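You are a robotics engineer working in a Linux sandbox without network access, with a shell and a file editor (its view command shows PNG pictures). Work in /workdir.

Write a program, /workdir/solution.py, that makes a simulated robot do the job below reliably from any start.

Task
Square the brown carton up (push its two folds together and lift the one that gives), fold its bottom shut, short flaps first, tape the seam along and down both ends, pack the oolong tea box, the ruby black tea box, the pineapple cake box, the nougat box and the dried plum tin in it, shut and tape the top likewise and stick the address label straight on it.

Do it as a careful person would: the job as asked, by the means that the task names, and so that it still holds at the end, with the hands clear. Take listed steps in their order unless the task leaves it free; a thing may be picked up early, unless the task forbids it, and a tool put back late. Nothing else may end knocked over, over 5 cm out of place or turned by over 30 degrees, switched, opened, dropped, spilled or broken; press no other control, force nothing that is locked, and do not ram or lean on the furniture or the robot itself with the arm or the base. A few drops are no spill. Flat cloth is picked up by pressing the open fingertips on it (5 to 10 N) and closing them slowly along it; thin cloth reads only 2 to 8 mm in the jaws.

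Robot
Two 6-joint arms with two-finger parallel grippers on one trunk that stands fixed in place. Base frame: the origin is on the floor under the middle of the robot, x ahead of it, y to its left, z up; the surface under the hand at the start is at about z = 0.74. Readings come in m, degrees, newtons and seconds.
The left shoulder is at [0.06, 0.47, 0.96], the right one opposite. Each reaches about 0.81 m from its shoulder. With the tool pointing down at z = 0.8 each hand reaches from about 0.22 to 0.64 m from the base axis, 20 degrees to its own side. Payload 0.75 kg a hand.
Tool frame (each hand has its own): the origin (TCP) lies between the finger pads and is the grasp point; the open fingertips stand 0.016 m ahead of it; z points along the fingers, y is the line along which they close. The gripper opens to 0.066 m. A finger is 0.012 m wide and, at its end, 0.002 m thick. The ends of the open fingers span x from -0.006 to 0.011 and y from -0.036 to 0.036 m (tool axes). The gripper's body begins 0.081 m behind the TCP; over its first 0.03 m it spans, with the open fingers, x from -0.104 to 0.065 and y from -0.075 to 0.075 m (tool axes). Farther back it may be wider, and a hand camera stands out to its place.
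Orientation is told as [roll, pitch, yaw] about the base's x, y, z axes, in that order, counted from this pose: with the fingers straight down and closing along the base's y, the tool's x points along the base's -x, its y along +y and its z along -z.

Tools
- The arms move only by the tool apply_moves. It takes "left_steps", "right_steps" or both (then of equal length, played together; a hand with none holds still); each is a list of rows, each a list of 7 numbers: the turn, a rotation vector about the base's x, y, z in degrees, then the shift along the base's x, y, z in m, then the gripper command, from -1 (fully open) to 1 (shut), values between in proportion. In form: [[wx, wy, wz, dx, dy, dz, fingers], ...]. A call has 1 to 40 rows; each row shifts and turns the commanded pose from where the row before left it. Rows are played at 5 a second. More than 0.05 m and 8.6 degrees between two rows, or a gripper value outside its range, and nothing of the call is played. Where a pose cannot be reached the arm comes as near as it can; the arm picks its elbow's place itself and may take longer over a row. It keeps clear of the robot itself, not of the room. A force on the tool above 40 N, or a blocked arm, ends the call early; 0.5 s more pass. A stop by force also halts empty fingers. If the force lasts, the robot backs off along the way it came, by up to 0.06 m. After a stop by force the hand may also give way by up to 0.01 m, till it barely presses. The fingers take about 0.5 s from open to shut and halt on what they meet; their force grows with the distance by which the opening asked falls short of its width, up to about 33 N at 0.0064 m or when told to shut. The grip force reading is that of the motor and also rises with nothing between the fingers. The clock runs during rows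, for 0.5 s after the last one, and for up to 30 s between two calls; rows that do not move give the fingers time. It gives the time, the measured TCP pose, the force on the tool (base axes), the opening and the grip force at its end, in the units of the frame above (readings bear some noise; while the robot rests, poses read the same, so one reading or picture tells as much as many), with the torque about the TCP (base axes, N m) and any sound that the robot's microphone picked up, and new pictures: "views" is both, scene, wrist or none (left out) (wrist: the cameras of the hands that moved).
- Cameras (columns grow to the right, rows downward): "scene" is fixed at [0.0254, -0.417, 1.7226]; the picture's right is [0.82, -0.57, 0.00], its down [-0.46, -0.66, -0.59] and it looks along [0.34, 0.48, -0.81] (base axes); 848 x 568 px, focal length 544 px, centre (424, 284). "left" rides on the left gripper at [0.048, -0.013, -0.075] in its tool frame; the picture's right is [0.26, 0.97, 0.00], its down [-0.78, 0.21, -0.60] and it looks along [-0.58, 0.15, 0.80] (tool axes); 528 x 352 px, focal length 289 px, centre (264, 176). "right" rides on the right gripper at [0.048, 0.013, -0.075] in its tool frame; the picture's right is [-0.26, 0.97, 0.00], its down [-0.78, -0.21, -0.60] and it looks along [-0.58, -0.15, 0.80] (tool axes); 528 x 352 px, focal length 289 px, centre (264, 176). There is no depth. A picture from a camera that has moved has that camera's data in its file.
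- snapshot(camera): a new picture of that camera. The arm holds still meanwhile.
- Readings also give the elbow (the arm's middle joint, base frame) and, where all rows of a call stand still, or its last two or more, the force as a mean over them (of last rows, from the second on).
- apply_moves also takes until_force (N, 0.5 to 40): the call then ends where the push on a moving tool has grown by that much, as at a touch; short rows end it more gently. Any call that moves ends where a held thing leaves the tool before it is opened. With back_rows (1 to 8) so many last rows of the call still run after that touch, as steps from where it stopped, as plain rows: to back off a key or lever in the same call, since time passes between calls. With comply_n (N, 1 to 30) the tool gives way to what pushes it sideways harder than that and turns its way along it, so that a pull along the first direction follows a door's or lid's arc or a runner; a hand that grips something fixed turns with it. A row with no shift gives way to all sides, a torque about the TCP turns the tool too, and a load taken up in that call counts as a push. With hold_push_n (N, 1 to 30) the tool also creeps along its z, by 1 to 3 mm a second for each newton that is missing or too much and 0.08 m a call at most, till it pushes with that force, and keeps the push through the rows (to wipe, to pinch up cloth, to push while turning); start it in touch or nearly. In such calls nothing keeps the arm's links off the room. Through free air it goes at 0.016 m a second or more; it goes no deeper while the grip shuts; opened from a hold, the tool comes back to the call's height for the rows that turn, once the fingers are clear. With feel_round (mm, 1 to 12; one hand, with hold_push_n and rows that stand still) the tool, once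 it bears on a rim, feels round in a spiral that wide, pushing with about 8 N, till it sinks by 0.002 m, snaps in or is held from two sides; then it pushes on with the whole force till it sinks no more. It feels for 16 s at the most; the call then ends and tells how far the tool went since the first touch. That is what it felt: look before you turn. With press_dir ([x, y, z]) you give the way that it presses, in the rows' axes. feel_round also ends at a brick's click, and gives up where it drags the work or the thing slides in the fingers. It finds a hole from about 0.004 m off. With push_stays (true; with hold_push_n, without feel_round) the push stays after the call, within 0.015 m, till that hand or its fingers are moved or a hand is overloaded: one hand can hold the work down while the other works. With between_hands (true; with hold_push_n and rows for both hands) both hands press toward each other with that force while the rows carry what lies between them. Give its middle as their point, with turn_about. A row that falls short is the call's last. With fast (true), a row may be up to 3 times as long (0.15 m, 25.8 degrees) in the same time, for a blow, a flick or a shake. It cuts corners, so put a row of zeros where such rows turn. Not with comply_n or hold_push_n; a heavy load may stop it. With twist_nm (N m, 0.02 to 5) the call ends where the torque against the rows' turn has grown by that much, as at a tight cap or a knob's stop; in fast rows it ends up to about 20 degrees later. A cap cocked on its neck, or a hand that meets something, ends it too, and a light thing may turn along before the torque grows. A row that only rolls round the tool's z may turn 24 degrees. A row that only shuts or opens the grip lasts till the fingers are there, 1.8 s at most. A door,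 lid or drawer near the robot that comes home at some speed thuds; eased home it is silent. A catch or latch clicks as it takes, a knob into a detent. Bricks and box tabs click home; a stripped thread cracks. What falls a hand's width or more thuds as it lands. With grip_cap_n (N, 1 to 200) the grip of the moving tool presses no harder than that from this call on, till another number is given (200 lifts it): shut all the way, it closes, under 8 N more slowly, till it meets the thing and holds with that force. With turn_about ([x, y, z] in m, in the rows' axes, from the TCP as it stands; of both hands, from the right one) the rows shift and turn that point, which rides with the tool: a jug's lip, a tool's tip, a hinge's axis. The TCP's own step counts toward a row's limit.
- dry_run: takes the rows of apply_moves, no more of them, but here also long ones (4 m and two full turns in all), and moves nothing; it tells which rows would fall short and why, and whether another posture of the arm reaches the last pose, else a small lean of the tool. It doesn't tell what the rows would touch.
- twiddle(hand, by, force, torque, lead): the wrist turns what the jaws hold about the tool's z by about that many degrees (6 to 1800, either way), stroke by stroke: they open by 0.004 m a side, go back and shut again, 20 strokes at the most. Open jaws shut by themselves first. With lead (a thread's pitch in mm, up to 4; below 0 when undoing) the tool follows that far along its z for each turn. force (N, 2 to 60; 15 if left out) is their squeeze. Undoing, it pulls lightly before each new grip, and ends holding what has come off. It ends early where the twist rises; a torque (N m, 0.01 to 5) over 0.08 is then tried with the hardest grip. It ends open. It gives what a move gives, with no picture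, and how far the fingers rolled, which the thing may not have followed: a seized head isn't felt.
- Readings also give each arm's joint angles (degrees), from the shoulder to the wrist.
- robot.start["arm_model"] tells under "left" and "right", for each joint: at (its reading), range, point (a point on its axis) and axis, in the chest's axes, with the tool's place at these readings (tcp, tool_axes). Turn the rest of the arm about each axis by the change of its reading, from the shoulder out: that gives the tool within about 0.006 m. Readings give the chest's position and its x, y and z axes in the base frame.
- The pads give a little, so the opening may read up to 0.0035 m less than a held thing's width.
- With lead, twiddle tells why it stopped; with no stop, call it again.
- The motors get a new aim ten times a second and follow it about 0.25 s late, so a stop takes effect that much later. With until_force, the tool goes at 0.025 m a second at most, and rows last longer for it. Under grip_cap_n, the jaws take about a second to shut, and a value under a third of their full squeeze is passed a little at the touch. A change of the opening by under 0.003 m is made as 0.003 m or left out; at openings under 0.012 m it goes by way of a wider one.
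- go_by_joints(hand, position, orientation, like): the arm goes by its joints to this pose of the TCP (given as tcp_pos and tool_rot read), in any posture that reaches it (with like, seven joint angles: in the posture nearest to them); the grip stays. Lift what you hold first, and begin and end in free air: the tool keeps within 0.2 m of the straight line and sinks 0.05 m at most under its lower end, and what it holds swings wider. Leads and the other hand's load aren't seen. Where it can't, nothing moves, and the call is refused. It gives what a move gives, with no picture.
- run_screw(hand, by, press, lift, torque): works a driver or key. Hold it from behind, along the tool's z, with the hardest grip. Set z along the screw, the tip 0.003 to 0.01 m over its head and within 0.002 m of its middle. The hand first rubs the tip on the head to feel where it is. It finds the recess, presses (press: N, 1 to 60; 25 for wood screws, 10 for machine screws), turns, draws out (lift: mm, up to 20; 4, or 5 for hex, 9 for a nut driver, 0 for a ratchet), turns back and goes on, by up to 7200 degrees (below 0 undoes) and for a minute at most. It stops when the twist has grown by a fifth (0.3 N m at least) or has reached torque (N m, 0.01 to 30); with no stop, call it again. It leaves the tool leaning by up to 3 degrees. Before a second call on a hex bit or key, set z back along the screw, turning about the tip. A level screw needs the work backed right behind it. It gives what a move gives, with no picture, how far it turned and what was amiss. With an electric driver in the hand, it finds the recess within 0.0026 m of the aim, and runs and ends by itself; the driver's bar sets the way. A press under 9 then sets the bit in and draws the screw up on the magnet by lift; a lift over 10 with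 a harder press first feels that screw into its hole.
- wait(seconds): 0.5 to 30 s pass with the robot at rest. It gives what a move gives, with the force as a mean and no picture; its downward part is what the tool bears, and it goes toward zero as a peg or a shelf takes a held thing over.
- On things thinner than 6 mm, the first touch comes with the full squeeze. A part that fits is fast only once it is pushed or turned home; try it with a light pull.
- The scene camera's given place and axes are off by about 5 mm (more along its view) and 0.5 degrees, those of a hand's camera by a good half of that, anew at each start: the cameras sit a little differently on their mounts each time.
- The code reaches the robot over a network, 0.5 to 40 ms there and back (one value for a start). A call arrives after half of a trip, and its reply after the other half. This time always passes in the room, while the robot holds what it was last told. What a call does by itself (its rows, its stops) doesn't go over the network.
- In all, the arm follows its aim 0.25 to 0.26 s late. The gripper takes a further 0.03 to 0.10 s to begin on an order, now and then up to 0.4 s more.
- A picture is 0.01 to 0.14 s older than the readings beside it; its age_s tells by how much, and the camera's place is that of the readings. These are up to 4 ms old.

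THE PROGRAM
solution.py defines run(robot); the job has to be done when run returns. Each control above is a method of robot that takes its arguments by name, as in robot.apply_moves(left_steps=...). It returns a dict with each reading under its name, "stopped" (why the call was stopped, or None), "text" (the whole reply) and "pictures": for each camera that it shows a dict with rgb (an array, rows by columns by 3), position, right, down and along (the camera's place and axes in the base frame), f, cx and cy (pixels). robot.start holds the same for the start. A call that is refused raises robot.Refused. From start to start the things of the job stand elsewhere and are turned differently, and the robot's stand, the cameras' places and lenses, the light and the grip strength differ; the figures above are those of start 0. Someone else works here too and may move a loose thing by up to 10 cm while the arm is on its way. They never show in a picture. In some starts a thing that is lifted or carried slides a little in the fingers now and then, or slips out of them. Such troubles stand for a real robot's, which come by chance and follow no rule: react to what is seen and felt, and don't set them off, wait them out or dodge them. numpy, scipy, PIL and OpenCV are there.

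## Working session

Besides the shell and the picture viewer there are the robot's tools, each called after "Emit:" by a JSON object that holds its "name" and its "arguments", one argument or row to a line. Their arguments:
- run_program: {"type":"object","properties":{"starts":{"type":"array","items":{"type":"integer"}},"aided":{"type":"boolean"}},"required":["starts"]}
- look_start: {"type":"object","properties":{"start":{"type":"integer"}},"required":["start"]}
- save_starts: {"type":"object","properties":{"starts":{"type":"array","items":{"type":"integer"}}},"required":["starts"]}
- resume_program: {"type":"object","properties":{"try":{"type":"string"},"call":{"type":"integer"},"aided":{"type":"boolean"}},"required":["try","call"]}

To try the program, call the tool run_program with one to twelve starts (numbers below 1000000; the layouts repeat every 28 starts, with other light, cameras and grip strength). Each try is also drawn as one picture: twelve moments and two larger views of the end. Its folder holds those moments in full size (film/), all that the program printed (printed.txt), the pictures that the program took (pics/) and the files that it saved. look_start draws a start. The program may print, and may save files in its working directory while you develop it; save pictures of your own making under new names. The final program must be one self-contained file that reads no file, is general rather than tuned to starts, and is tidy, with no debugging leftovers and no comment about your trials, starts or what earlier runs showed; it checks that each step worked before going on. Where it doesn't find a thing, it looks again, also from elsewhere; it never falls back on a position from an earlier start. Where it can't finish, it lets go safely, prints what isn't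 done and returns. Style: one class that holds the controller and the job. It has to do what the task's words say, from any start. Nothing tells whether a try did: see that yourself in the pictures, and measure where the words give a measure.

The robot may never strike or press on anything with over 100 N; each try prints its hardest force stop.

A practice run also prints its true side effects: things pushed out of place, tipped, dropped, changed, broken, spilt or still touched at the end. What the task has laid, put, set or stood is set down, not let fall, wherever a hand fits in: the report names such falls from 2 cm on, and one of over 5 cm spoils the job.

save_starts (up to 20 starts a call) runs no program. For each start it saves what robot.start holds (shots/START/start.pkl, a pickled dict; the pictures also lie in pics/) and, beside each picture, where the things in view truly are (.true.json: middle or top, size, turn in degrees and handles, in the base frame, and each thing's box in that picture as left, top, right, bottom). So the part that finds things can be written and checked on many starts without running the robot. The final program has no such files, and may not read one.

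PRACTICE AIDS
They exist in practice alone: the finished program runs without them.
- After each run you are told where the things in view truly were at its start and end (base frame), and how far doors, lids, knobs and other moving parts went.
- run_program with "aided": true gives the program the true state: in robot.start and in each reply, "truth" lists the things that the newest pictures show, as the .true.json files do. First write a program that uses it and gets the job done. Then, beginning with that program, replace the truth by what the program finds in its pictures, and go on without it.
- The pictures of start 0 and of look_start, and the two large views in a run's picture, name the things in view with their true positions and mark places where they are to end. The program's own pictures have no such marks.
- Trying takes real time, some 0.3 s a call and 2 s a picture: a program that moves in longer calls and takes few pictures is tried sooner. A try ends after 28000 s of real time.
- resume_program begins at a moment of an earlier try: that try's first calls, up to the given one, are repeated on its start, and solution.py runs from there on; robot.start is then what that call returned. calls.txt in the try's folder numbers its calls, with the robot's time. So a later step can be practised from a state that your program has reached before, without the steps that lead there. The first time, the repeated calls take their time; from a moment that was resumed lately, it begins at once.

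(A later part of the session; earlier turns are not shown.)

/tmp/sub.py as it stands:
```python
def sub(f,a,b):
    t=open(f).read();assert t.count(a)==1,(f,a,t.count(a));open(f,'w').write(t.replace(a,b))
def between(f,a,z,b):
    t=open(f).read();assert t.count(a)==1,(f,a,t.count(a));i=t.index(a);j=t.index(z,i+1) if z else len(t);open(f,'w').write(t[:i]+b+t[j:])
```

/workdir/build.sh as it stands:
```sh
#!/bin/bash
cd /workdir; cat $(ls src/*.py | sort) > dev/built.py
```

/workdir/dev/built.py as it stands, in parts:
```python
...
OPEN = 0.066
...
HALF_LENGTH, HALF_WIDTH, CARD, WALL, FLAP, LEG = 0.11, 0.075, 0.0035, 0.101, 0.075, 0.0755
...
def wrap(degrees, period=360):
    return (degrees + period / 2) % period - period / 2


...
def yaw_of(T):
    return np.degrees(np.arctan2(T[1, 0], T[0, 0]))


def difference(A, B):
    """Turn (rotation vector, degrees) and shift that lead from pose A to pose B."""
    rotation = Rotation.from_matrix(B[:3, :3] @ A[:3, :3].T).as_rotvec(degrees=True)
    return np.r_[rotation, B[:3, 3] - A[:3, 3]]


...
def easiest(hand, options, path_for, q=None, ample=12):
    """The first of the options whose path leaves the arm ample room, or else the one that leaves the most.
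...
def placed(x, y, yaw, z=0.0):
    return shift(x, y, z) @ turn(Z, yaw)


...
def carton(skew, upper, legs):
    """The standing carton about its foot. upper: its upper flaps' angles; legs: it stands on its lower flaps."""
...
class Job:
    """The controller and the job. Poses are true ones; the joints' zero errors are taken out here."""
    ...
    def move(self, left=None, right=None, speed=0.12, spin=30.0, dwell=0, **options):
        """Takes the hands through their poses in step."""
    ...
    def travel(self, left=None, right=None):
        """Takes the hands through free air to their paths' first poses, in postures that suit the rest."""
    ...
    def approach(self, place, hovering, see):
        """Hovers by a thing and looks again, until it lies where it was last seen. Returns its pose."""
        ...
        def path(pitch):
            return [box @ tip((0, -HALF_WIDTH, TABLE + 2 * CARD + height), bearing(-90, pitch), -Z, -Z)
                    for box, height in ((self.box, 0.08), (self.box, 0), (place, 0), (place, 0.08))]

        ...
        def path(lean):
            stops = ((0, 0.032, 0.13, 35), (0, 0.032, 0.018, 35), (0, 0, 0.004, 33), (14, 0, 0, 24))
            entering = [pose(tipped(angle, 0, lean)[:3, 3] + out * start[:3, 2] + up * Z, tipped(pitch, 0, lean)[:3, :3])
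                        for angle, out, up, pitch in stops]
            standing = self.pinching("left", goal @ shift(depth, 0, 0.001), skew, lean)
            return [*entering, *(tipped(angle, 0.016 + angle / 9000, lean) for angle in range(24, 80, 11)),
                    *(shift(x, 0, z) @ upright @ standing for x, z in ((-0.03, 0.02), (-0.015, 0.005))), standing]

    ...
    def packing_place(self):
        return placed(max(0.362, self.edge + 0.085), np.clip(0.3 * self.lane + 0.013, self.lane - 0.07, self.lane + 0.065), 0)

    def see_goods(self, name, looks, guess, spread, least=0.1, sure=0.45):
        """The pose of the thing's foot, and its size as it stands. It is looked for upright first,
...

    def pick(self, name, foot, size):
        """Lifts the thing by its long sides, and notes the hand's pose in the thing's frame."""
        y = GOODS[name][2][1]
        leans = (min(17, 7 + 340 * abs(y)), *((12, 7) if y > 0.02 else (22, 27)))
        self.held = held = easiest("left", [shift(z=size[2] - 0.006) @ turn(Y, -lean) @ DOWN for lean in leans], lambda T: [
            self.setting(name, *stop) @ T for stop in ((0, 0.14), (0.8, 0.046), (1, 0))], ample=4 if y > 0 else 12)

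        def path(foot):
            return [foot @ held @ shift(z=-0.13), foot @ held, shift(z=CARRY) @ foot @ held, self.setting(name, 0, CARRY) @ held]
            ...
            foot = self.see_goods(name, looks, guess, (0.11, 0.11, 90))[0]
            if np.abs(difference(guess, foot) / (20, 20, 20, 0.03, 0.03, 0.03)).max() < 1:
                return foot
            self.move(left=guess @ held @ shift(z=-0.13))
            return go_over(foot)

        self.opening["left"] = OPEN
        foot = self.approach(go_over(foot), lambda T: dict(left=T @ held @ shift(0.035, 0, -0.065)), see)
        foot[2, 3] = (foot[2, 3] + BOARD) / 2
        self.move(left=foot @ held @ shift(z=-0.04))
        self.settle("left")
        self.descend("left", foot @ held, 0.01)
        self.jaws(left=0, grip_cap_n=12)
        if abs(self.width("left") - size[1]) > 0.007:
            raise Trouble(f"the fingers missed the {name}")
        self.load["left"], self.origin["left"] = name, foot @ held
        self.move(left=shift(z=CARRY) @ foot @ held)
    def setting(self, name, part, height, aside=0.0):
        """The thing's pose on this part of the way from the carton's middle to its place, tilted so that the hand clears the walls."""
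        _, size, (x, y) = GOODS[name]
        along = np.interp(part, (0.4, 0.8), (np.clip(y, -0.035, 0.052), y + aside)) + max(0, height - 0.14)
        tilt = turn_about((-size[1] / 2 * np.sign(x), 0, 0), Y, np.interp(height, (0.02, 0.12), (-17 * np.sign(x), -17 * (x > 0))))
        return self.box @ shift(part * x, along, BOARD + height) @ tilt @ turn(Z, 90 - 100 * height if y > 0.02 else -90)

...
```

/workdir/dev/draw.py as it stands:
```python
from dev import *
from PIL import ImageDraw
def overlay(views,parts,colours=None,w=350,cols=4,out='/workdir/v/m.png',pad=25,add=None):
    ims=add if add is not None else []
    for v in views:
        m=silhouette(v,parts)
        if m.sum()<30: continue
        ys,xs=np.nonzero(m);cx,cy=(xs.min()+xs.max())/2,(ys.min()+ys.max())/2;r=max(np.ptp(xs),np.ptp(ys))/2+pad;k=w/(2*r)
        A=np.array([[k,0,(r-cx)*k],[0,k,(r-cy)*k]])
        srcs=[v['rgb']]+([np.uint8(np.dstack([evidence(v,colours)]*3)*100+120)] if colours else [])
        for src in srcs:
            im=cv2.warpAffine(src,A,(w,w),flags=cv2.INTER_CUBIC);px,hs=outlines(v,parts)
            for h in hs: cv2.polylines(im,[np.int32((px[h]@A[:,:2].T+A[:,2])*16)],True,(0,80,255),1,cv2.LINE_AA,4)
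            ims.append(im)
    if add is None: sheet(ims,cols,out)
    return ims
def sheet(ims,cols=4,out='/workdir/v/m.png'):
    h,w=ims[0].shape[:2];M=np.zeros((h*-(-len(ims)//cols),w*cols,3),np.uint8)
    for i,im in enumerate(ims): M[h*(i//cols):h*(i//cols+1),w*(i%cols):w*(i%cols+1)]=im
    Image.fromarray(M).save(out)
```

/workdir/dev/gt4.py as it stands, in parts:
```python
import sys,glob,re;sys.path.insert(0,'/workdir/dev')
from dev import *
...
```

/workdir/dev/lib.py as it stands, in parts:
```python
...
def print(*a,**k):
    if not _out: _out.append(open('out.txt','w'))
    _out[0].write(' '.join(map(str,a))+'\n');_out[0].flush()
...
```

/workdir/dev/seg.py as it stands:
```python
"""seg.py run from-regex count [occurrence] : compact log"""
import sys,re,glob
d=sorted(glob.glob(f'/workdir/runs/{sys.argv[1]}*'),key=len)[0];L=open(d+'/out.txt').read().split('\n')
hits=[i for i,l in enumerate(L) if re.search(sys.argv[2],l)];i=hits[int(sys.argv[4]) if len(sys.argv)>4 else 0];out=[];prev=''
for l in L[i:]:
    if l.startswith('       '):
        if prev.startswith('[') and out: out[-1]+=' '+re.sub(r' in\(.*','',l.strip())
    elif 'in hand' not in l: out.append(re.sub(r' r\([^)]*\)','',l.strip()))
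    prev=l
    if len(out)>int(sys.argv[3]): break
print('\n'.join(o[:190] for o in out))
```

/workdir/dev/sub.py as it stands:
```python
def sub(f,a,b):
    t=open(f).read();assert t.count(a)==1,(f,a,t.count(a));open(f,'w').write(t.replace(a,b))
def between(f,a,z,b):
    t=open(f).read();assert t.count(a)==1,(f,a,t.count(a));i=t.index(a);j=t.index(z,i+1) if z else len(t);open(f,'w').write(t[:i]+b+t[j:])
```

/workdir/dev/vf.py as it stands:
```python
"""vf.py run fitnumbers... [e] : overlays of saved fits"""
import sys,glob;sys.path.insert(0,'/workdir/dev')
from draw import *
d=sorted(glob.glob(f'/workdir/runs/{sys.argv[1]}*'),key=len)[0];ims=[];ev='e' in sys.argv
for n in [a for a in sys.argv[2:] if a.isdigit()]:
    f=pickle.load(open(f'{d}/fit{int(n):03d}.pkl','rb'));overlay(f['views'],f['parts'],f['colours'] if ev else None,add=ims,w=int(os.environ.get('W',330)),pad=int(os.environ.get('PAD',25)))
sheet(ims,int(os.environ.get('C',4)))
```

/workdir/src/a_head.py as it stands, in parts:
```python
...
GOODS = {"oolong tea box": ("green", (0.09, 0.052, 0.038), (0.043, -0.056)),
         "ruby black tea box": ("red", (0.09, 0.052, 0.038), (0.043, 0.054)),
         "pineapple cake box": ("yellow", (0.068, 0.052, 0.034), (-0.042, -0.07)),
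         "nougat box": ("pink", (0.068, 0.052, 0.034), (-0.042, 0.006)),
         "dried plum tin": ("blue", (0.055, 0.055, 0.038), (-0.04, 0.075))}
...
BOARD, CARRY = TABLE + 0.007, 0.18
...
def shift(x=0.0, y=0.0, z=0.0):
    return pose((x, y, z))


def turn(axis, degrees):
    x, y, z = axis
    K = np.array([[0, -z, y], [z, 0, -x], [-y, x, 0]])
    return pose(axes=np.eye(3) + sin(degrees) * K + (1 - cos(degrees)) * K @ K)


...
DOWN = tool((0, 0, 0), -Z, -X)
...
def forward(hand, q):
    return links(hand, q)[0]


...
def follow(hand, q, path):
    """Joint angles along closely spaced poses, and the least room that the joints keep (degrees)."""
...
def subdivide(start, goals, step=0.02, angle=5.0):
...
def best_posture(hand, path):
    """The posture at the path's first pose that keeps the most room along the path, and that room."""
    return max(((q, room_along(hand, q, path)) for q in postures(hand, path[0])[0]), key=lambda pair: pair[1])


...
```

```bash
cd /workdir; python3 dev/vf.py 108_start171 69 >/dev/null; python3 dev/seg.py 108_start171 "SAVED pineapple" 16 | cut -c1-170; echo; python3 dev/seg.py 108_start178 "SAVED closed " 30 | cut -c1-190
```

```text
SAVED pineapple call 485
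fit66 card n2 (364,17,-3,90,-54,-59,-53,-52) q0.50 sd(0,0,0,0,1,2,1,1)
fit67 card n2 (364,17,-3,90,-54,-59,-53,-52) q0.50 sd(0,0,0,0,1,2,1,1)
fit68 pink n2 (68,52,34) (-22,-61,-6,-3) c0.50 q0.69
-> (436,305,761) -6 guess (458,367,764)
[495] 713s approach l:(391,311,830) e(-1,1,-1) F(1,0,2) w66
fit69 pink n2 (68,52,34) (2,3,0,-1) c0.56 q0.57
-> (438,308,760) -6 guess (436,305,761)
[498] 716s pick l:(430,309,812) e(-2,0,0) F(-4,1,1) w66
[499] 718s descend l:(437,308,784) e(1,0,1) F(-3,1,2) w66
[500] 718s descend l:(439,308,774) e(0,0,0) F(-4,1,1) w66
# trying again: the fingers missed the nougat box
#   line [1742, 1610, 1559]
[503] 729s withdraw l:(439,308,1019) e(1,0,-1) F(0,-1,-4) w1
swing left (-25,2,92,3,74,-19)
[505] 731s withdraw r:(339,-188,1145) e(0,0,-1) F(-4,-3,-4) w66
swing right (42,2,68,6,100,-54)

SAVED closed call 403
swing left (-23,2,139,67,-36,101)
swing right (44,6,134,-27,-22,-122)
[406] 554s quarter_turn l:(381,194,849) e(-2,-2,1) F(-3,2,2) w20 r:(367,-108,849) e(0,2,1) F(-2,-3,3) w20
[408] 556s quarter_turn l:(390,173,847) e(9,7,0) F(-2,14,5) w19 r:(375,-87,846) e(6,-7,-1) F(-4,-15,5) w19
[409] 564s quarter_turn l:(389,176,819) e(5,9,-1) F(-3,8,2) w19 r:(375,-86,820) e(4,-6,0) F(-5,-11,6) w20
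[410] 565s quarter_turn l:(385,200,818) e(0,4,-1) F(5,-2,-3) w20 r:(368,-111,818) e(-1,-1,-1) F(5,2,-3) w20
[411] 570s quarter_turn l:(382,203,847) e(-1,1,-2) F(1,0,2) w20 r:(366,-116,848) e(-1,-1,-2) F(3,2,2) w20
[412] 571s quarter_turn l:(385,197,818) e(2,1,0) F(-2,2,3) w20 r:(366,-109,819) e(-2,1,0) F(-2,-2,3) w20
[415] 574s quarter_turn l:(387,173,821) e(6,6,3) F(-2,11,5) w19 r:(375,-88,816) e(6,-8,-2) F(-5,-16,7) w19
[416] 583s quarter_turn l:(366,149,814) e(4,4,2) F(-4,10,6) w19 r:(366,-113,810) e(5,-11,-2) F(-6,-10,4) w20
[417] 584s quarter_turn l:(361,173,812) e(0,-2,0) F(4,-2,-3) w20 r:(360,-136,808) e(-1,-4,-3) F(4,3,-4) w20
[418] 586s turn_over l:(361,191,974) e(0,-4,1) F(0,-1,-3) w20 r:(362,-157,968) e(1,-5,-5) F(0,0,-4) w20
swing left (-56,-9,88,0,92,15)
swing right (43,5,72,6,96,-54)
fit45 card n3 (361,25,-1,90,-3,24,-11,10) q0.11 sd(3,1,1,1,8,1,6,1)
fit46 card n3 (303,18,0,90,-2,21,13,15) q0.29 sd(0,1,0,1,2,1,1,1)
fit47 card n3 (344,25,-1,90,28,24,-29,10) q0.12 sd(3,1,1,2,7,1,6,1)
fit48 card n3 (292,25,2,87,-9,24,3,11) q0.31 sd(1,1,0,1,2,1,1,1)
fit49 card n6 (360,26,0,90,3,21,-8,4) q0.08 sd(3,1,1,1,16,1,5,1)
fit50 card n6 (303,16,0,90,5,19,13,17) q0.24 sd(0,1,0,1,3,1,0,1)
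fit51 card n6 (359,25,0,90,10,21,-15,4) q0.09 sd(3,1,2,2,8,1,5,1)
fit52 card n6 (303,16,0,90,42,19,13,17) q0.26 sd(0,0,0,1,2,1,0,1)
fit53 card n6 (351,25,9,83,50,21,-7,5) q0.10 sd(2,1,1,2,4,1,4,1)
fit54 card n6 (246,16,0,92,126,16,-42,-54) q0.26 sd(1,1,0,1,2,1,1,2)
fit55 card n9 (361,26,0,90,-7,24,-2,4) q0.08 sd(2,1,1,1,2,1,3,1)
fit56 card n9 (303,26,1,89,-3,24,13,15) q0.24 sd(0,0,0,1,3,1,0,1)
fit57 card n9 (361,26,-1,90,-6,24,-11,4) q0.08 sd(3,1,1,1,3,1,3,1)
fit58 card n9 (299,26,1,88,-20,24,10,11) q0.24 sd(1,0,0,1,1,1,1,1)
fit59 card n9 (360,26,0,90,18,24,-14,4) q0.08 sd(3,1,2,2,4,1,3,1)
fit60 card n9 (259,17,0,90,44,19,-24,19) q0.21 sd(1,1,0,1,2,1,1,1)
```

View /workdir/v/m.png

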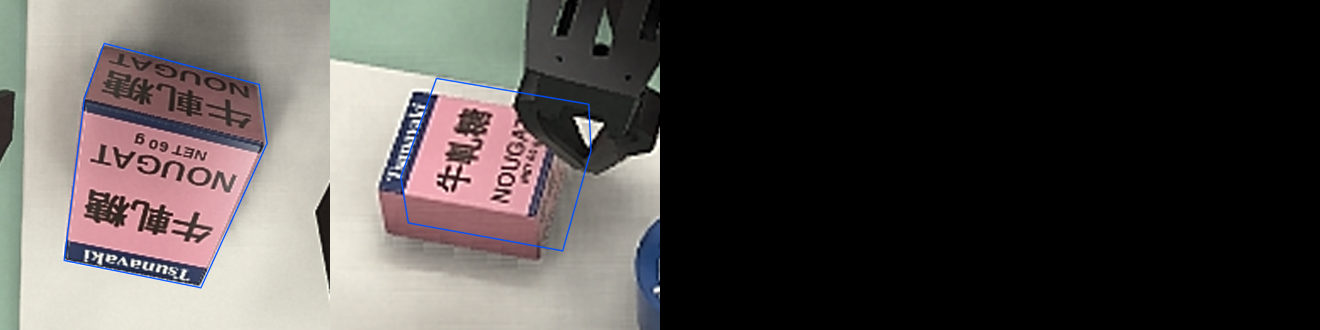

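```bash
cd /workdir; ls runs/108_start178/film | tr '\n' ' '; ls runs/108_start178/pics | tail -30 | tr '\n' ' '; grep -n -A14 "SAVED closed " runs/108_start178/out.txt | grep -v "^.*swing" | cut -c1-200 | head -5; grep -n "carton(" runs/108_start178/out.txt | tail -8 | cut -c1-120; python3 dev/vf.py 108_start178 46 >/dev/null; for r in 168 169 171 173 176 178 180 183 186 190 194; do grep -m1 -A40 "SAVED closed " runs/108_start$r/out.txt | grep -E "fit[0-9]+ card" | head -2 | tail -1 | cut -c1-70; done
```

```text
00_0s.png 01_387s.png 02_439s.png 03_477s.png 04_508s.png 05_524s.png 06_548s.png 07_651s.png 08_750s.png 09_770s.png 10_828s.png 11_843s.png 535_scene.json 535_scene.png 538_left.json 538_left.png 539_right.json 539_right.png 540_scene.json 540_scene.png 541_scene.json 541_scene.png 565_left.json 565_left.png 566_right.json 566_right.png 567_scene.json 567_scene.png 570_left.json 570_left.png 571_right.json 571_right.png 572_scene.json 572_scene.png 575_left.json 575_left.png 576_right.json 576_right.png 577_scene.json 577_scene.png 578_scene.json 578_scene.png 318:SAVED closed call 403
321-[406] 554s quarter_turn l:(381,194,849) e(-2,-2,1) r(0,0,0) F(-3,2,2) w20 r:(367,-108,849) e(0,2,1) r(0,0,0) F(-2,-3,3) w20 
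322-[408] 556s quarter_turn l:(390,173,847) e(9,7,0) r(0,0,2) F(-2,14,5) w19 r:(375,-87,846) e(6,-7,-1) r(0,0,-1) F(-4,-15,5) w19 
323-[409] 564s quarter_turn l:(389,176,819) e(5,9,-1) r(1,0,1) F(-3,8,2) w19 r:(375,-86,820) e(4,-6,0) r(0,0,0) F(-5,-11,6) w20 
324-[410] 565s quarter_turn l:(385,200,818) e(0,4,-1) r(0,0,0) F(5,-2,-3) w20 r:(368,-111,818) e(-1,-1,-1) r(0,0,0) F(5,2,-3) w20 
297:       carton(307,47,867,-92,90) GUN (0,-124,878) phi=29 bank=1 skew=-0 | b=-27 p=-7.1 in(106,-62,221)
299:       carton(305,48,877,-92,90) GUN (2,-123,900) phi=29 bank=1 skew=-0 | b=-27 p=-6.9 in(105,-61,221)
302:       carton(305,49,866,-93,90) GUN (2,-123,879) phi=29 bank=1 skew=-1 | b=-27 p=-6.7 in(106,-60,221)
308:       carton(303,45,866,-93,90) GUN (-1,-137,869) phi=41 bank=-1 skew=-2 | b=-27 p=-6.0 in(108,-58,222)
334:       carton(325,17,895,-90,180) 
371:       carton(328,20,895,-90,180) 
418:       carton(338,20,742,-89,0) 
455:       carton(297,18,742,-88,0) 
   fit36 card n3 (366,39,1,89,0,5,1,-1) q0.54 sd(1,1,0,1,1,1,1,1)
   fit38 card n3 (368,20,2,89,8,0,-2,1) q0.48 sd(0,1,0,1,2,1,1,1)
   fit42 card n3 (367,20,-1,90,3,3,-1,3) q0.59 sd(0,1,0,1,0,1,0,1)
   fit46 card n3 (368,18,0,89,-1,0,1,3) q0.49 sd(1,1,0,1,1,1,1,1)
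   fit34 card n3 (366,36,3,89,3,2,-1,4) q0.55 sd(1,1,0,0,1,1,1,1)
   fit46 card n3 (303,18,0,90,-2,21,13,15) q0.29 sd(0,1,0,1,2,1,1,1)
   fit38 card n3 (405,38,1,90,2,6,1,7) q0.54 sd(0,1,0,1,0,1,1,1)
   fit34 card n3 (371,9,1,90,1,2,0,0) q0.58 sd(0,1,0,0,1,1,0,1)
   fit42 card n3 (365,2,0,90,3,-4,-3,4) q0.51 sd(0,1,0,1,1,2,1,1)
   fit34 card n3 (372,36,3,89,5,-4,-3,2) q0.47 sd(0,1,0,1,3,1,1,1)
   fit36 card n3 (370,54,1,89,2,-3,2,9) q0.46 sd(0,1,0,1,1,1,0,1)
```

View /workdir/v/m.png

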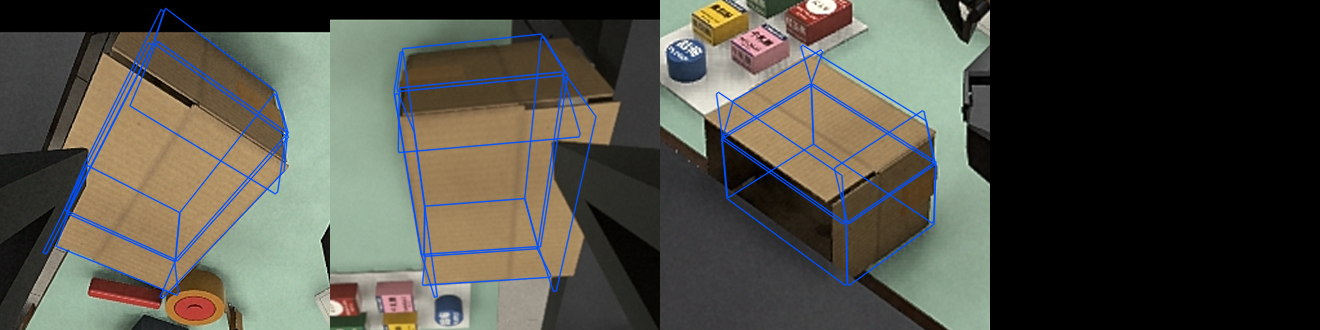

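```bash
cd /workdir; sed -n '/^def best_posture/,/^def easiest/p' src/a_head.py; cat > /tmp/r4.py <<'E'
import sys;sys.path.insert(0,'/workdir/dev')
from built import *
j=Job.__new__(Job);j.legs=0;j.box=placed(.364,-.004,-1)
name='pineapple cake box';size=GOODS[name][1];foot=placed(.413,.388,-10,BOARD)
for lean in (17,22,27,12):
    held=shift(z=size[2] - 0.006) @ turn(Y, -lean) @ DOWN
    print('lean',lean,'set room',round(best_posture('left',[j.setting(name,*s)@held for s in ((0,.14),(.8,.046),(1,0))])[1]))
    for yaw in (0,180):
        F=foot@turn(Z,yaw);path=[F @ held @ shift(z=-0.13), F @ held, shift(z=CARRY) @ F @ held, j.setting(name, 0, CARRY) @ held]
        q,room=best_posture('left',path);o=''
        for T in path:
            A,r=follow('left',q,subdivide(forward('left',q),[T]));q=A[-1];o+=f' {tuple(int(x) for x in q)} r{r:.0f}'
        print('  ',yaw,round(room),o)
E
python3 /tmp/r4.py
```

```text
def best_posture(hand, path):
    """The posture at the path's first pose that keeps the most room along the path, and that room."""
    return max(((q, room_along(hand, q, path)) for q in postures(hand, path[0])[0]), key=lambda pair: pair[1])


def easiest(hand, options, path_for, q=None, ample=12):
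lean 17 set room 6
   0 7  (-14, -7, 132, 2, 37, -5) r45 (-13, 18, 131, 4, 13, -8) r44 (-13, -5, 119, 1, 49, -4) r47 (-53, 32, 63, -10, 70, 40) r37
   180 -3  (-12, 25, 87, 0, 84, 177) r-3 (-12, 32, 103, 0, 61, 177) r-3 (-12, 14, 92, 0, 89, 177) r-3 (-53, 32, 63, -10, 70, 40) r4
lean 22 set room 10
   0 0  (-14, -10, 138, 3, 30, -7) r39 (-13, 18, 134, 15, 5, -18) r39 (-13, -8, 123, 2, 43, -5) r44 (-52, 30, 69, -15, 63, 43) r40
   180 -3  (-12, 30, 79, 0, 91, 177) r-3 (-12, 35, 98, -1, 67, 178) r-3 (-12, 18, 88, 0, 95, 177) r-3 (-52, 30, 69, -15, 63, 43) r4
lean 27 set room 13
   0 -4  (-15, -13, 144, 6, 22, -10) r33 (-14, 17, 137, 146, 3, -150) r24 (-14, -10, 127, 3, 36, -6) r40 (-51, 27, 74, -20, 57, 47) r42
   180 -3  (-12, 36, 71, 0, 98, 177) r-3 (-12, 38, 94, -1, 73, 178) r-3 (-12, 21, 85, -1, 100, 177) r-3 (-51, 27, 74, -20, 57, 47) r4
lean 12 set room -3
   0 15  (-13, -3, 126, 1, 44, -4) r51 (-13, 19, 127, 2, 20, -5) r50 (-13, -3, 115, 0, 56, -3) r51 (-54, 36, 56, -7, 77, 37) r34
   180 -3  (-12, 19, 94, 0, 77, 177) r-3 (-12, 29, 107, 0, 54, 177) r-3 (-12, 11, 96, 0, 84, 177) r-3 (-54, 36, 56, -7, 77, 37) r5
```

```bash
cd /workdir; cat > /tmp/e3.py <<'E'
import sys;sys.path.insert(0,'/workdir/dev')
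from sub import *
f='src/f_pack.py'
s=open(f).read()
a=s.index('    def pick(self, name, foot, size):');b=s.index('        foot[2, 3] = (foot[2, 3] + BOARD) / 2')
s=s[:a]+'''    def grasp(self, name, foot, size):
        """The thing's foot, turned to the side from which the hand comes, the hand's pose in that frame, and the hand's
        way to above the carton. The hand leans away from the carton's end, and as the arm's reach asks."""
        def way(foot, held):
            return [foot @ held @ shift(z=-0.13), foot @ held, shift(z=CARRY) @ foot @ held, self.setting(name, 0, CARRY) @ held]

        y, options = GOODS[name][2][1], []
        feet = [foot @ turn(Z, yaw) for yaw in ((0, -35, 35, -70, 70) if size[0] == size[1] else (0, 180, -9, 9, 171, 189))]
        for lean in (min(17, 7 + 340 * abs(y)), *((12, 7) if y > 0.02 else (22, 27))):
            held = shift(z=size[2] - 0.006) @ turn(Y, -lean) @ DOWN
            options.append((easiest("left", feet, lambda T: way(T, held), ample=8), held))
        foot, held = easiest("left", options, lambda option: way(*option) + [
            self.setting(name, *stop) @ option[1] for stop in ((0, 0.14), (0.8, 0.046), (1, 0))], ample=4 if y > 0 else 12)
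        return foot, held, way(foot, held)

    def pick(self, name, foot, size):
        """Lifts the thing by its long sides."""
        def go_over(foot):
            foot, self.held, way = self.grasp(name, foot, size)
            self.travel(left=way)
            return foot

        def see(looks, guess):
            foot = self.see_goods(name, looks, guess, (0.11, 0.11, 90))[0]
            if np.abs(difference(guess, foot) / (20, 20, 20, 0.03, 0.03, 0.03)).max() < 1:
                return foot
            self.move(left=guess @ self.held @ shift(z=-0.13))
            return go_over(foot)

        self.opening["left"] = OPEN
        foot = self.approach(go_over(foot), lambda T: dict(left=T @ self.held @ shift(0.035, 0, -0.065)), see)
        held = self.held
'''+s[b:]
open(f,'w').write(s)
E
python3 /tmp/e3.py; ./build.sh; grep -h -E "^\s+-> .* guess \(4[0-9]{2},[0-9]+,76[0-9]\)" runs/108_*/out.txt | awk '{print $2,$3}' | tr '\n' ' ' | cut -c1-1500; cat > /tmp/r5.py <<'E'
import sys,glob,json;sys.path.insert(0,'/workdir/dev')
from built import *
import built
j=Job.__new__(Job);j.legs=0;rng=np.random.default_rng(int(sys.argv[1]))
for name in GOODS:
    size=GOODS[name][1];R=[]
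    for k in range(22):
        cx,cy=[(.42,.105),(.42,.155),(.42,.055),(.42,.205),(.47,.155),(.47,.105),(.47,.005),(.47,.205),(.52,.155)][rng.integers(9)]
        j.edge=cx-.21;j.lane=cy-HALF_WIDTH;j.box=j.packing_place()
        foot=placed(cx-.01+rng.uniform(-.08,.08),cy+.26+rng.uniform(-.09,.09),rng.uniform(-14,14),BOARD)
        F,held,way=j.grasp(name,foot,size)
        R.append((round(best_posture('left',way)[1]),round(best_posture('left',way+[j.setting(name,*s)@held for s in ((0,.14),(.8,.046),(1,0))])[1]),round(wrap(yaw_of(F)-yaw_of(foot),180))))
    print(name,sorted(R,key=lambda r:r[1])[:7],'askew',sum(r[2]!=0 for r in R),flush=True)
E
time (python3 /tmp/r5.py 0 & python3 /tmp/r5.py 1; wait)
```

```text
(562,448,763) -2 (558,354,763) -2 (449,453,762) -3 (449,453,760) -3 (445,358,761) -4 (444,358,761) -2 (350,411,764) 0 (519,414,765) -11 (503,322,765) -10 (411,436,762) -10 (408,436,764) -12 (388,342,764) -12 (304,410,766) 0 (559,386,761) -5 (549,293,762) -6 (446,398,760) -5 (447,398,760) -6 (436,305,761) -6 (438,308,760) -6 (505,372,759) -6 (344,363,766) 0 (566,389,766) 3 (572,295,766) 4 (457,382,758) 5 (463,287,759) 4 (361,329,763) 0 (516,435,765) -8 (504,339,762) -9 (405,451,763) -9 (406,451,762) -9 (390,358,763) -9 (302,419,765) 0 (498,449,759) -3 (493,354,760) -2 (498,377,764) 6 (498,377,764) 5 (506,282,765) 6 (385,365,763) 6 (395,271,763) 5 (295,304,765) 0 (524,368,766) -10 (510,274,764) -9 (413,388,764) -10 (413,387,763) -10 (413,388,764) -10 (413,388,763) -11 (556,476,769) -3 (552,380,772) -4 (448,482,766) -4 (448,482,767) -4 (438,386,770) -5 (348,442,766) 0 (570,497,767) -1 (575,402,763) -1 (462,404,761) -1 (463,406,758) -1 (364,453,766) 0 
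oolong tea box [(4, 4, -9), (9, 9, 0), (9, 9, 0), (10, 10, 9), (10, 10, 0), (12, 12, 0), (12, 12, 0)] askew 2
oolong tea box [(6, 6, -9), (7, 7, 9), (8, 8, 9), (8, 8, 0), (9, 9, 0), (10, 10, 9), (10, 10, 0)] askew 4
ruby black tea box [(4, 4, -9), (7, 7, 9), (8, 8, 0), (9, 9, 9), (11, 11, 0), (11, 11, 0), (12, 12, 0)] askew 3
ruby black tea box [(9, 9, 0), (9, 9, 0), (9, 9, 0), (10, 10, 9), (11, 11, 0), (11, 11, 0), (12, 12, 0)] askew 1
pineapple cake box [(3, 3, -9), (8, 8, -9), (8, 8, 9), (8, 8, 0), (8, 8, -9), (9, 9, 9), (10, 10, 0)] askew 5
pineapple cake box [(5, 5, -9), (6, 6, 9), (8, 8, 0), (9, 9, -9), (9, 9, 0), (13, 10, 0), (10, 10, 0)] askew 5
nougat box [(11, 11, 0), (12, 12, 0), (12, 12, 0), (16, 16, 0), (16, 16, 0), (19, 19, 0), (22, 20, 0)] askew 0
nougat box [(12, 12, 0), (33, 17, 0), (27, 17, 0), (25, 17, 0), (17, 17, 0), (19, 19, 0), (19, 19, 0)] askew 0
dried plum tin [(10, 10, 0), (10, 10, 0), (11, 11, -35), (12, 12, 0), (12, 12, 0), (15, 13, 0), (14, 13, 0)] askew 3
dried plum tin [(12, 12, -35), (12, 12, 0), (12, 12, 0), (12, 12, 0), (13, 13, 0), (27, 13, 0), (13, 13, -35)] askew 5
real	0m25.471s
user	0m49.683s
sys	0m0.115s
```

```bash
cd /workdir; cp src/f_pack.py /tmp/f_pack_askew.py; sed -i 's/else (0, 180, -9, 9, 171, 189))\]/else (0, 180))]/; s/lambda T: way(T, held), ample=8), held))/lambda T: way(T, held)), held))/' src/f_pack.py; ./build.sh; (python3 /tmp/r5.py 0 & python3 /tmp/r5.py 1; wait) | sort
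```

```text
dried plum tin [(12, 12, 0), (13, 13, 0), (27, 13, 0), (13, 13, -35), (19, 13, 0), (14, 14, 0), (14, 14, -35)] askew 7
dried plum tin [(15, 13, 0), (14, 13, 0), (13, 13, 0), (28, 13, 0), (20, 13, 0), (14, 14, -35), (14, 14, 0)] askew 7
nougat box [(11, 11, 0), (12, 12, 0), (12, 12, 0), (16, 16, 0), (16, 16, 0), (19, 19, 0), (22, 20, 0)] askew 0
nougat box [(12, 12, 0), (33, 17, 0), (27, 17, 0), (25, 17, 0), (17, 17, 0), (19, 19, 0), (19, 19, 0)] askew 0
oolong tea box [(3, 3, 0), (9, 9, 0), (9, 9, 0), (9, 9, 0), (10, 10, 0), (12, 12, 0), (12, 12, 0)] askew 0
oolong tea box [(5, 5, 0), (6, 6, 0), (7, 7, 0), (8, 8, 0), (8, 8, 0), (9, 9, 0), (10, 10, 0)] askew 0
pineapple cake box [(2, 2, 0), (3, 3, 0), (8, 8, 0), (8, 8, 0), (8, 8, 0), (8, 8, 0), (10, 10, 0)] askew 0
pineapple cake box [(4, 4, 0), (5, 5, 0), (6, 6, 0), (7, 7, 0), (7, 7, 0), (8, 8, 0), (9, 9, 0)] askew 0
ruby black tea box [(5, 5, 0), (7, 7, 0), (8, 8, 0), (11, 11, 0), (11, 11, 0), (11, 11, 0), (12, 12, 0)] askew 0
ruby black tea box [(7, 7, 0), (9, 9, 0), (9, 9, 0), (9, 9, 0), (11, 11, 0), (12, 12, 0), (12, 12, 0)] askew 0
```

```bash
cd /workdir; for r in 168 180 190; do echo == $r; grep -A1 -E "s (rub_label|stick_label)" runs/108_start$r/out.txt | grep -v "^--" | sed 's/ r([^)]*)//g' | tr '\n' ' ' | sed 's/\[[0-9]*\] [0-9]*s/\n/g' | cut -c1-150 | sed -n 5,20p; done; for r in 106_start142 106_start146 106_start153 106_start156 105_start114 105_start125; do echo == $r; grep -A1 -E "s (rub_label)" runs/$r/out.txt | grep -v "^--" | sed 's/ r([^)]*)//g' | tr '\n' ' ' | sed 's/\[[0-9]*\] [0-9]*s/\n/g' | cut -c1-150; done
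```

```text
== 168
 stick_label l:(337,77,866) e(0,-3,11) F(-2,5,15) w0         carton(440,47,792,-88,90)  
 stick_label r:(295,-50,873) e(0,-1,0) F(0,2,-3) w12         label(340,40,849,2,9)  
 stick_label    swing right (47,18,94,41,45,-69) 
 rub_label l:(365,139,860) e(4,-4,13) F(-2,2,13) w66    [753] !! stopped in row 23 (right hand): the force on the tool passed its limit at 43 N (the r
 rub_label r:(334,53,864) e(0,0,0) F(-1,-1,3) w29  # trying again: stopped in row 23 (right hand): the force on the tool passed its limit at 43 N (the
 rub_label l:(367,139,860) e(6,-5,13) F(-3,2,14) w66    [765] !! stopped in row 23 (right hand): the force on the tool passed its limit at 47 N (the r
 rub_label r:(333,54,864) e(0,0,0) F(-2,-3,4) w29  # trying again: stopped in row 23 (right hand): the force on the tool passed its limit at 47 N (the
 rub_label l:(366,139,860) e(5,-4,13) F(-2,1,13) w66    [777] !! stopped in row 23 (right hand): the force on the tool passed its limit at 42 N (the r
 rub_label r:(334,53,864) e(0,0,0) F(-1,-2,3) w29  # trying again: stopped in row 23 (right hand): the force on the tool passed its limit at 42 N (the
 rub_label l:(367,139,860) e(6,-4,13) F(-4,1,14) w66    [789] !! stopped in row 22 (right hand): the force on the tool passed its limit at 45 N (the r
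 rub_label r:(334,53,864) e(0,0,0) F(-1,-1,3) w29  FAILED labelled Trouble('stopped in row 22 (right hand): the force on the tool passed its limit at 
== 180
 stick_label l:(366,81,862) e(0,-2,7) F(-2,6,12) w0         label(368,35,854,1,5)  
 stick_label r:(323,-46,873) e(1,0,0) F(2,3,-4) w12         label(368,34,847,1,5)  
 stick_label         label(368,34,846,1,0)  
 rub_label l:(397,143,859) e(5,-3,12) F(-3,1,11) w66  
 rub_label r:(362,55,859) e(11,16,56) F(-3,-9,37) w27  
 rub_label r:(365,62,885) e(-2,1,1) F(-1,1,-2) w28  
 rub_label r:(364,30,859) e(12,14,52) F(-4,-7,36) w27  
 rub_label r:(368,35,886) e(0,-1,2) F(-1,0,-3) w28  
 rub_label r:(365,-4,859) e(12,11,48) F(-4,-8,37) w27  
 rub_label r:(371,3,884) e(2,-1,0) F(0,0,-3) w28  
 rub_label r:(372,-25,885) e(2,-1,1) F(-1,0,-3) w56  
 rub_label r:(373,-25,885) e(2,-2,1) F(-1,0,-3) w28  
 rub_label r:(372,-26,884) e(1,-2,1) F(0,0,-3) w0  
 rub_label     fit104 card n3 (392,42,0,89,93,90,85,91) q0.62 sd(0,1,0,1,4,4,2,4) 
== 190
 stick_label l:(360,79,869) e(2,-4,15) F(-2,5,17) w0  
 stick_label r:(320,-52,871) e(-1,-1,-2) F(2,4,-5) w12         label(361,45,849,1,9)  
 stick_label    swing right (46,21,90,40,47,-69) 
 rub_label l:(389,141,864) e(7,-5,17) F(-3,2,15) w66    [759] !! stopped in row 23 (right hand): the force on the tool passed its limit at 44 N (the r
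 rub_label r:(353,58,869) e(0,0,0) F(0,1,2) w28  # trying again: stopped in row 23 (right hand): the force on the tool passed its limit at 44 N (the r
 rub_label l:(389,140,864) e(6,-6,17) F(-2,1,16) w66    [771] !! stopped in row 23 (right hand): the force on the tool passed its limit at 40 N (the r
 rub_label r:(354,58,869) e(0,0,0) F(0,0,2) w28  # trying again: stopped in row 23 (right hand): the force on the tool passed its limit at 40 N (the r
 rub_label l:(389,140,864) e(7,-6,17) F(-2,2,16) w66    [783] !! stopped in row 22 (right hand): the force on the tool passed its limit at 44 N (the r
 rub_label r:(356,59,869) e(0,0,0) F(-2,-1,2) w28  # trying again: stopped in row 22 (right hand): the force on the tool passed its limit at 44 N (the
 rub_label l:(389,141,864) e(7,-6,17) F(-2,2,16) w66    [795] !! stopped in row 22 (right hand): the force on the tool passed its limit at 47 N (the r
 rub_label r:(356,59,869) e(0,0,0) F(1,2,2) w28  FAILED labelled Trouble('stopped in row 22 (right hand): the force on the tool passed its limit at 47
== 106_start142
== 106_start146

 rub_label l:(375,114,862) e(6,-4,15) F(-3,3,13) w66  
 rub_label r:(352,-52,882) e(0,0,-2) F(0,0,-4) w0  
 rub_label r:(352,-53,882) e(0,0,-1) F(0,0,-3) w28         label(354,10,845,3,0) carton(451,11,792,-87,90)  
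 rub_label r:(354,-51,883) e(1,1,-1) F(0,0,-4) w56  
 rub_label     fit102 card n3 (371,10,2,90,86,90,85,91) q0.65 sd(0,1,0,0,2,4,2,4) 
== 106_start153
== 106_start156

 rub_label l:(380,163,863) e(9,-4,16) F(-3,2,16) w66  
 rub_label r:(351,-3,883) e(2,-1,-1) F(-1,-1,-3) w0  
 rub_label r:(350,-1,885) e(1,1,2) F(0,0,-2) w28  
 rub_label r:(349,-2,884) e(0,0,0) F(-1,0,-3) w56  
 rub_label     fit101 card n3 (371,62,0,90,82,92,82,91) q0.76 sd(0,1,0,1,2,4,2,4) 
== 105_start114
== 105_start125
```

```bash
cd /workdir; grep -n "label(" runs/106_start156/out.txt | cut -c1-100 | tail -5; grep -E "fit[0-9]+ white" runs/106_start156/out.txt | tail -2; for r in 168 171 173 176 180 183 190 194; do echo -n "$r: "; grep -o "label([^)]*)" runs/108_start$r/out.txt | tail -4 | tr '\n' ' '; echo; done; n=$(grep -oE "fit[0-9]+ white" runs/106_start156/out.txt | tail -1 | grep -oE "[0-9]+"); python3 dev/vf.py 106_start156 $n > /dev/null; grep -n "def see" -A22 dev/dev.py | cut -c1-200 | head -40; grep -h "SAVED closed2" runs/108_start{168,190}/out.txt; grep -h "SAVED closed " runs/108_start178/out.txt
```

```text
618:       label(358,-328,919,-106,32) 
621:       label(344,67,939,-1,31) 
627:       label(345,65,888,-1,32) 
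629:       label(347,63,854,0,9) 
632:       label(347,63,849,0,9) 
   fit103 white n3 (347,65,90,847) q0.65 sd(1,1,1,1)
   fit104 white n3 (347,65,90,847) q0.65 sd(1,1,1,1)
168: label(336,44,942,1,30) label(336,43,890,1,32) label(341,40,854,2,9) label(340,40,849,2,9) 
171: label(333,35,854,-1,9) label(334,36,853,0,6) label(333,36,850,0,0) label(333,36,845,0,0) 
173: label(343,38,854,1,10) label(343,39,854,1,7) label(343,38,848,2,6) label(343,38,846,2,0) 
176: label(352,44,854,2,8) label(352,44,854,2,2) label(352,43,847,2,5) label(352,44,846,2,3) 
180: label(367,35,854,0,10) label(368,35,854,1,5) label(368,34,847,1,5) label(368,34,846,1,0) 
183: label(336,44,936,1,31) label(338,44,889,1,32) label(342,41,854,2,9) label(342,41,849,1,9) 
190: label(357,47,937,0,31) label(357,46,885,0,32) label(361,45,853,1,9) label(361,45,849,1,9) 
194: label(346,62,853,3,8) label(346,63,853,3,6) label(346,63,850,3,0) label(346,63,845,3,0) 
49:    def see(s,tag='',pic=False,cam='scene'):
50-        s.pic(cam) if pic else s.call('snapshot',camera=cam)
51-        if FAKE: return
52-        o='';old=s.__dict__.setdefault('told',{})
53-        for n,t in sorted(s.truth.items()):
54-            if n not in s.fresh or n==GUN or 'inside' in n: continue
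55-            if 'now' in t:
56-                if abs(t['now']-old.get(n,90 if 'wall' in n else 0))>1.5: o+=f"{''.join(w[0] for w in n.replace('back','K').split()[2:])}={t['now']:.0f} ";old[n]=t['now']
57-            elif 'centre' in t:
58-                v=vec(*t['centre'],t['yaw']/1000,t.get('tilt',0)/1000)
59-                if n not in old and n!='brown carton': old[n]=v
60-                if np.abs(v-old.get(n,0)).max()>.0015: o+=f"{n.split()[-2] if 'box' in n else n.split()[-1]}{I(v*1000)} ";old[n]=v
61-        o+=s.gunsay() if getattr(s,'armed',0) else ''
62-        if o: log('     ',tag,o)
63-    def truebox(s):
64-        """frame at the table under the standing carton's middle; x toward its back wall"""
65-        t=s.truth['brown carton'];B=turn(Z,t['yaw']+90);c=vec(*t['centre'])+.0768*B[:3,0]
66-        return shift(c[0],c[1],0)@B
67-    def gunpose(s,h='right'):
68-        t=s.truth[GUN];c=vec(*t['centre']);hd=vec(*t['handles'][0]);T=s.where(h)
69-        G0=(T@s.gin)[:3,:3] if getattr(s,'gin',None) is not None else np.column_stack([T[:3,2],T[:3,1],-T[:3,0]])
70-        vr=lambda w:Rotation.from_rotvec(w,degrees=True).as_matrix()
71-        def f(w):
SAVED closed2 call 711
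SAVED closed2 call 713
SAVED closed call 403
```

View /workdir/v/m.png

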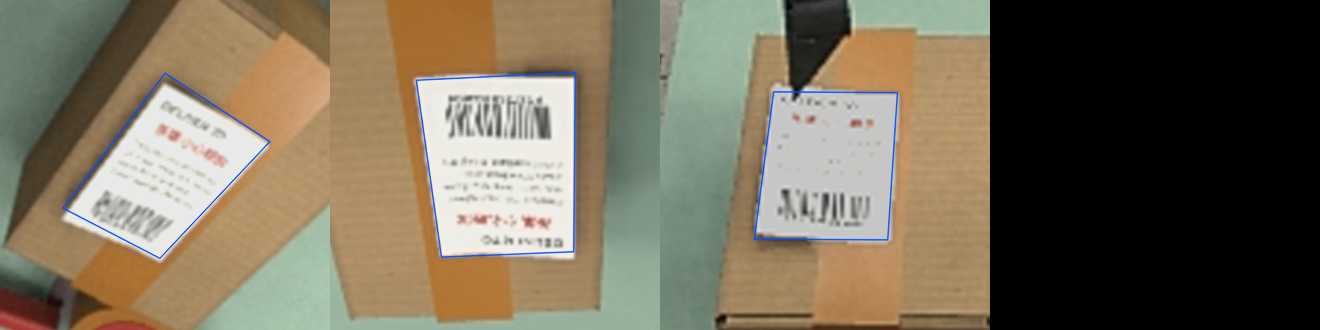

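```bash
cd /workdir; cat dev/drv_main.py; sed -n 1,21p dev/dev.py | cut -c1-220; sed -n 36,48p dev/dev.py | cut -c1-220; grep -n "def find" -A10 dev/dev.py | cut -c1-220; sed -n '/^def fit/,/^def rim/p' src/b_wfit.py | head -8; sed -n '/^def label/,/^def /p' src/b_wfit.py
```

```text
import sys; sys.path.insert(0,'/workdir/dev')
from run import *
def run(robot):
    drive(robot,dict(closed=2,closed2=2,labelled=2))
import sys,os,pickle,time
sys.path.insert(0,'/workdir/dev')
from built import *
from PIL import Image
np.set_printoptions(precision=4,suppress=True,linewidth=200)
_out=[]
def log(*a):
    if not _out: _out.append(open('out.txt','w'))
    _out[0].write(' '.join(map(str,a))+'\n');_out[0].flush()
def I(a): return '('+','.join(str(int(round(x))) for x in a)+')'
FAKE=bool(os.environ.get('FAKE'))
GUN='red tape gun';GC=vec(-.1415,.0505,0);GH=vec(-.2346,.0323,0)
class Dev(Job):
    def __init__(s,robot,state=None):
        s.n=0;s.k=0;s.truth={};s.say=None;s.verbose=True
        super().__init__(robot)
        if state:
            d=pickle.load(open(state if state[0]=='/' else f'/workdir/runs/{state}.pkl','rb'));s.__dict__.update(d['job']);s.k=0;s.recs=[]
        s.lg=open('log.txt','w');s.note(robot.start)
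    def note(s,r):
        if r.get('truth'): s.truth={**s.truth,**{t['name']:t for t in r['truth']}};s.fresh={t['name'] for t in r['truth']}
        o=f'[{s.n}] {s.reading["time_s"]:.0f}s {tag} '
        for h in hands:
            d=difference(s.aim(h),s.where(h));o+=f"{h[0]}:{I(s.where(h)[:3,3]*1000)} "+(f"q{I(s.plan[h])} m{follow(h,s.plan[h],[s.aim(h)])[1]:.0f} " if FAKE else f"e{I(d[3:]*1000)} r{I(d[:3])} F{I(s.reading[h+'_force'])}
        log(o)
    def go(s,tag=None,**kw):
        r=s.move(**kw);s.rec()
        if tag is not None: s.st(tag,[h for h in HANDS if kw.get(h) is not None])
        return r
    def pic(s,cam,name=''):
        r=s.call('snapshot',camera=cam);p=r['pictures'][cam];s.k+=1;name=f'p{s.k:02d}_{name}_{cam}'
        Image.fromarray(p['rgb']).save(name+'.png')
        pickle.dump(dict(pic=p,r={k:v for k,v in s.reading.items() if k!='pictures'},truth=r.get('truth'),zero=s.zero),open(name+'.pkl','wb'))
        return p
102:def find(robot,name='*'):
103-    import glob
104-    for f in sorted(glob.glob(f'/workdir/runs/*/st_{name}.pkl'),reverse=True):
105-        r=pickle.load(open(f,'rb')).get('r')
106-        if r and abs(r['time_s']-robot.start['time_s'])<1.5 and all(np.allclose(r[h+'_tcp_pos'],robot.start[h+'_tcp_pos'],atol=5e-3) for h in HANDS):
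107-            return f.split('/')[-2] if name!='*' else f[14:-4]
108-    raise Exception('no saved state')
def fit(views, colours, shape, guess, spread, search=True):
    """The values, about guess +- spread, with which the convex parts shape(values) best cover these colours.
    Also returns the share of the outline that lies on an edge, and the values' uncertainty."""
    guess, spread = np.array(guess, float), np.array(spread, float)
    images = [evidence(view, colours) for view in views]
    z = np.zeros(len(guess))
    if search:
        small = [cv2.resize(image, None, fx=0.25, fy=0.25, interpolation=cv2.INTER_AREA) for image in images]
def label(T):
    return moved(T, [block((-0.057, 0.057), (-0.038, 0.038), (0,))])
```

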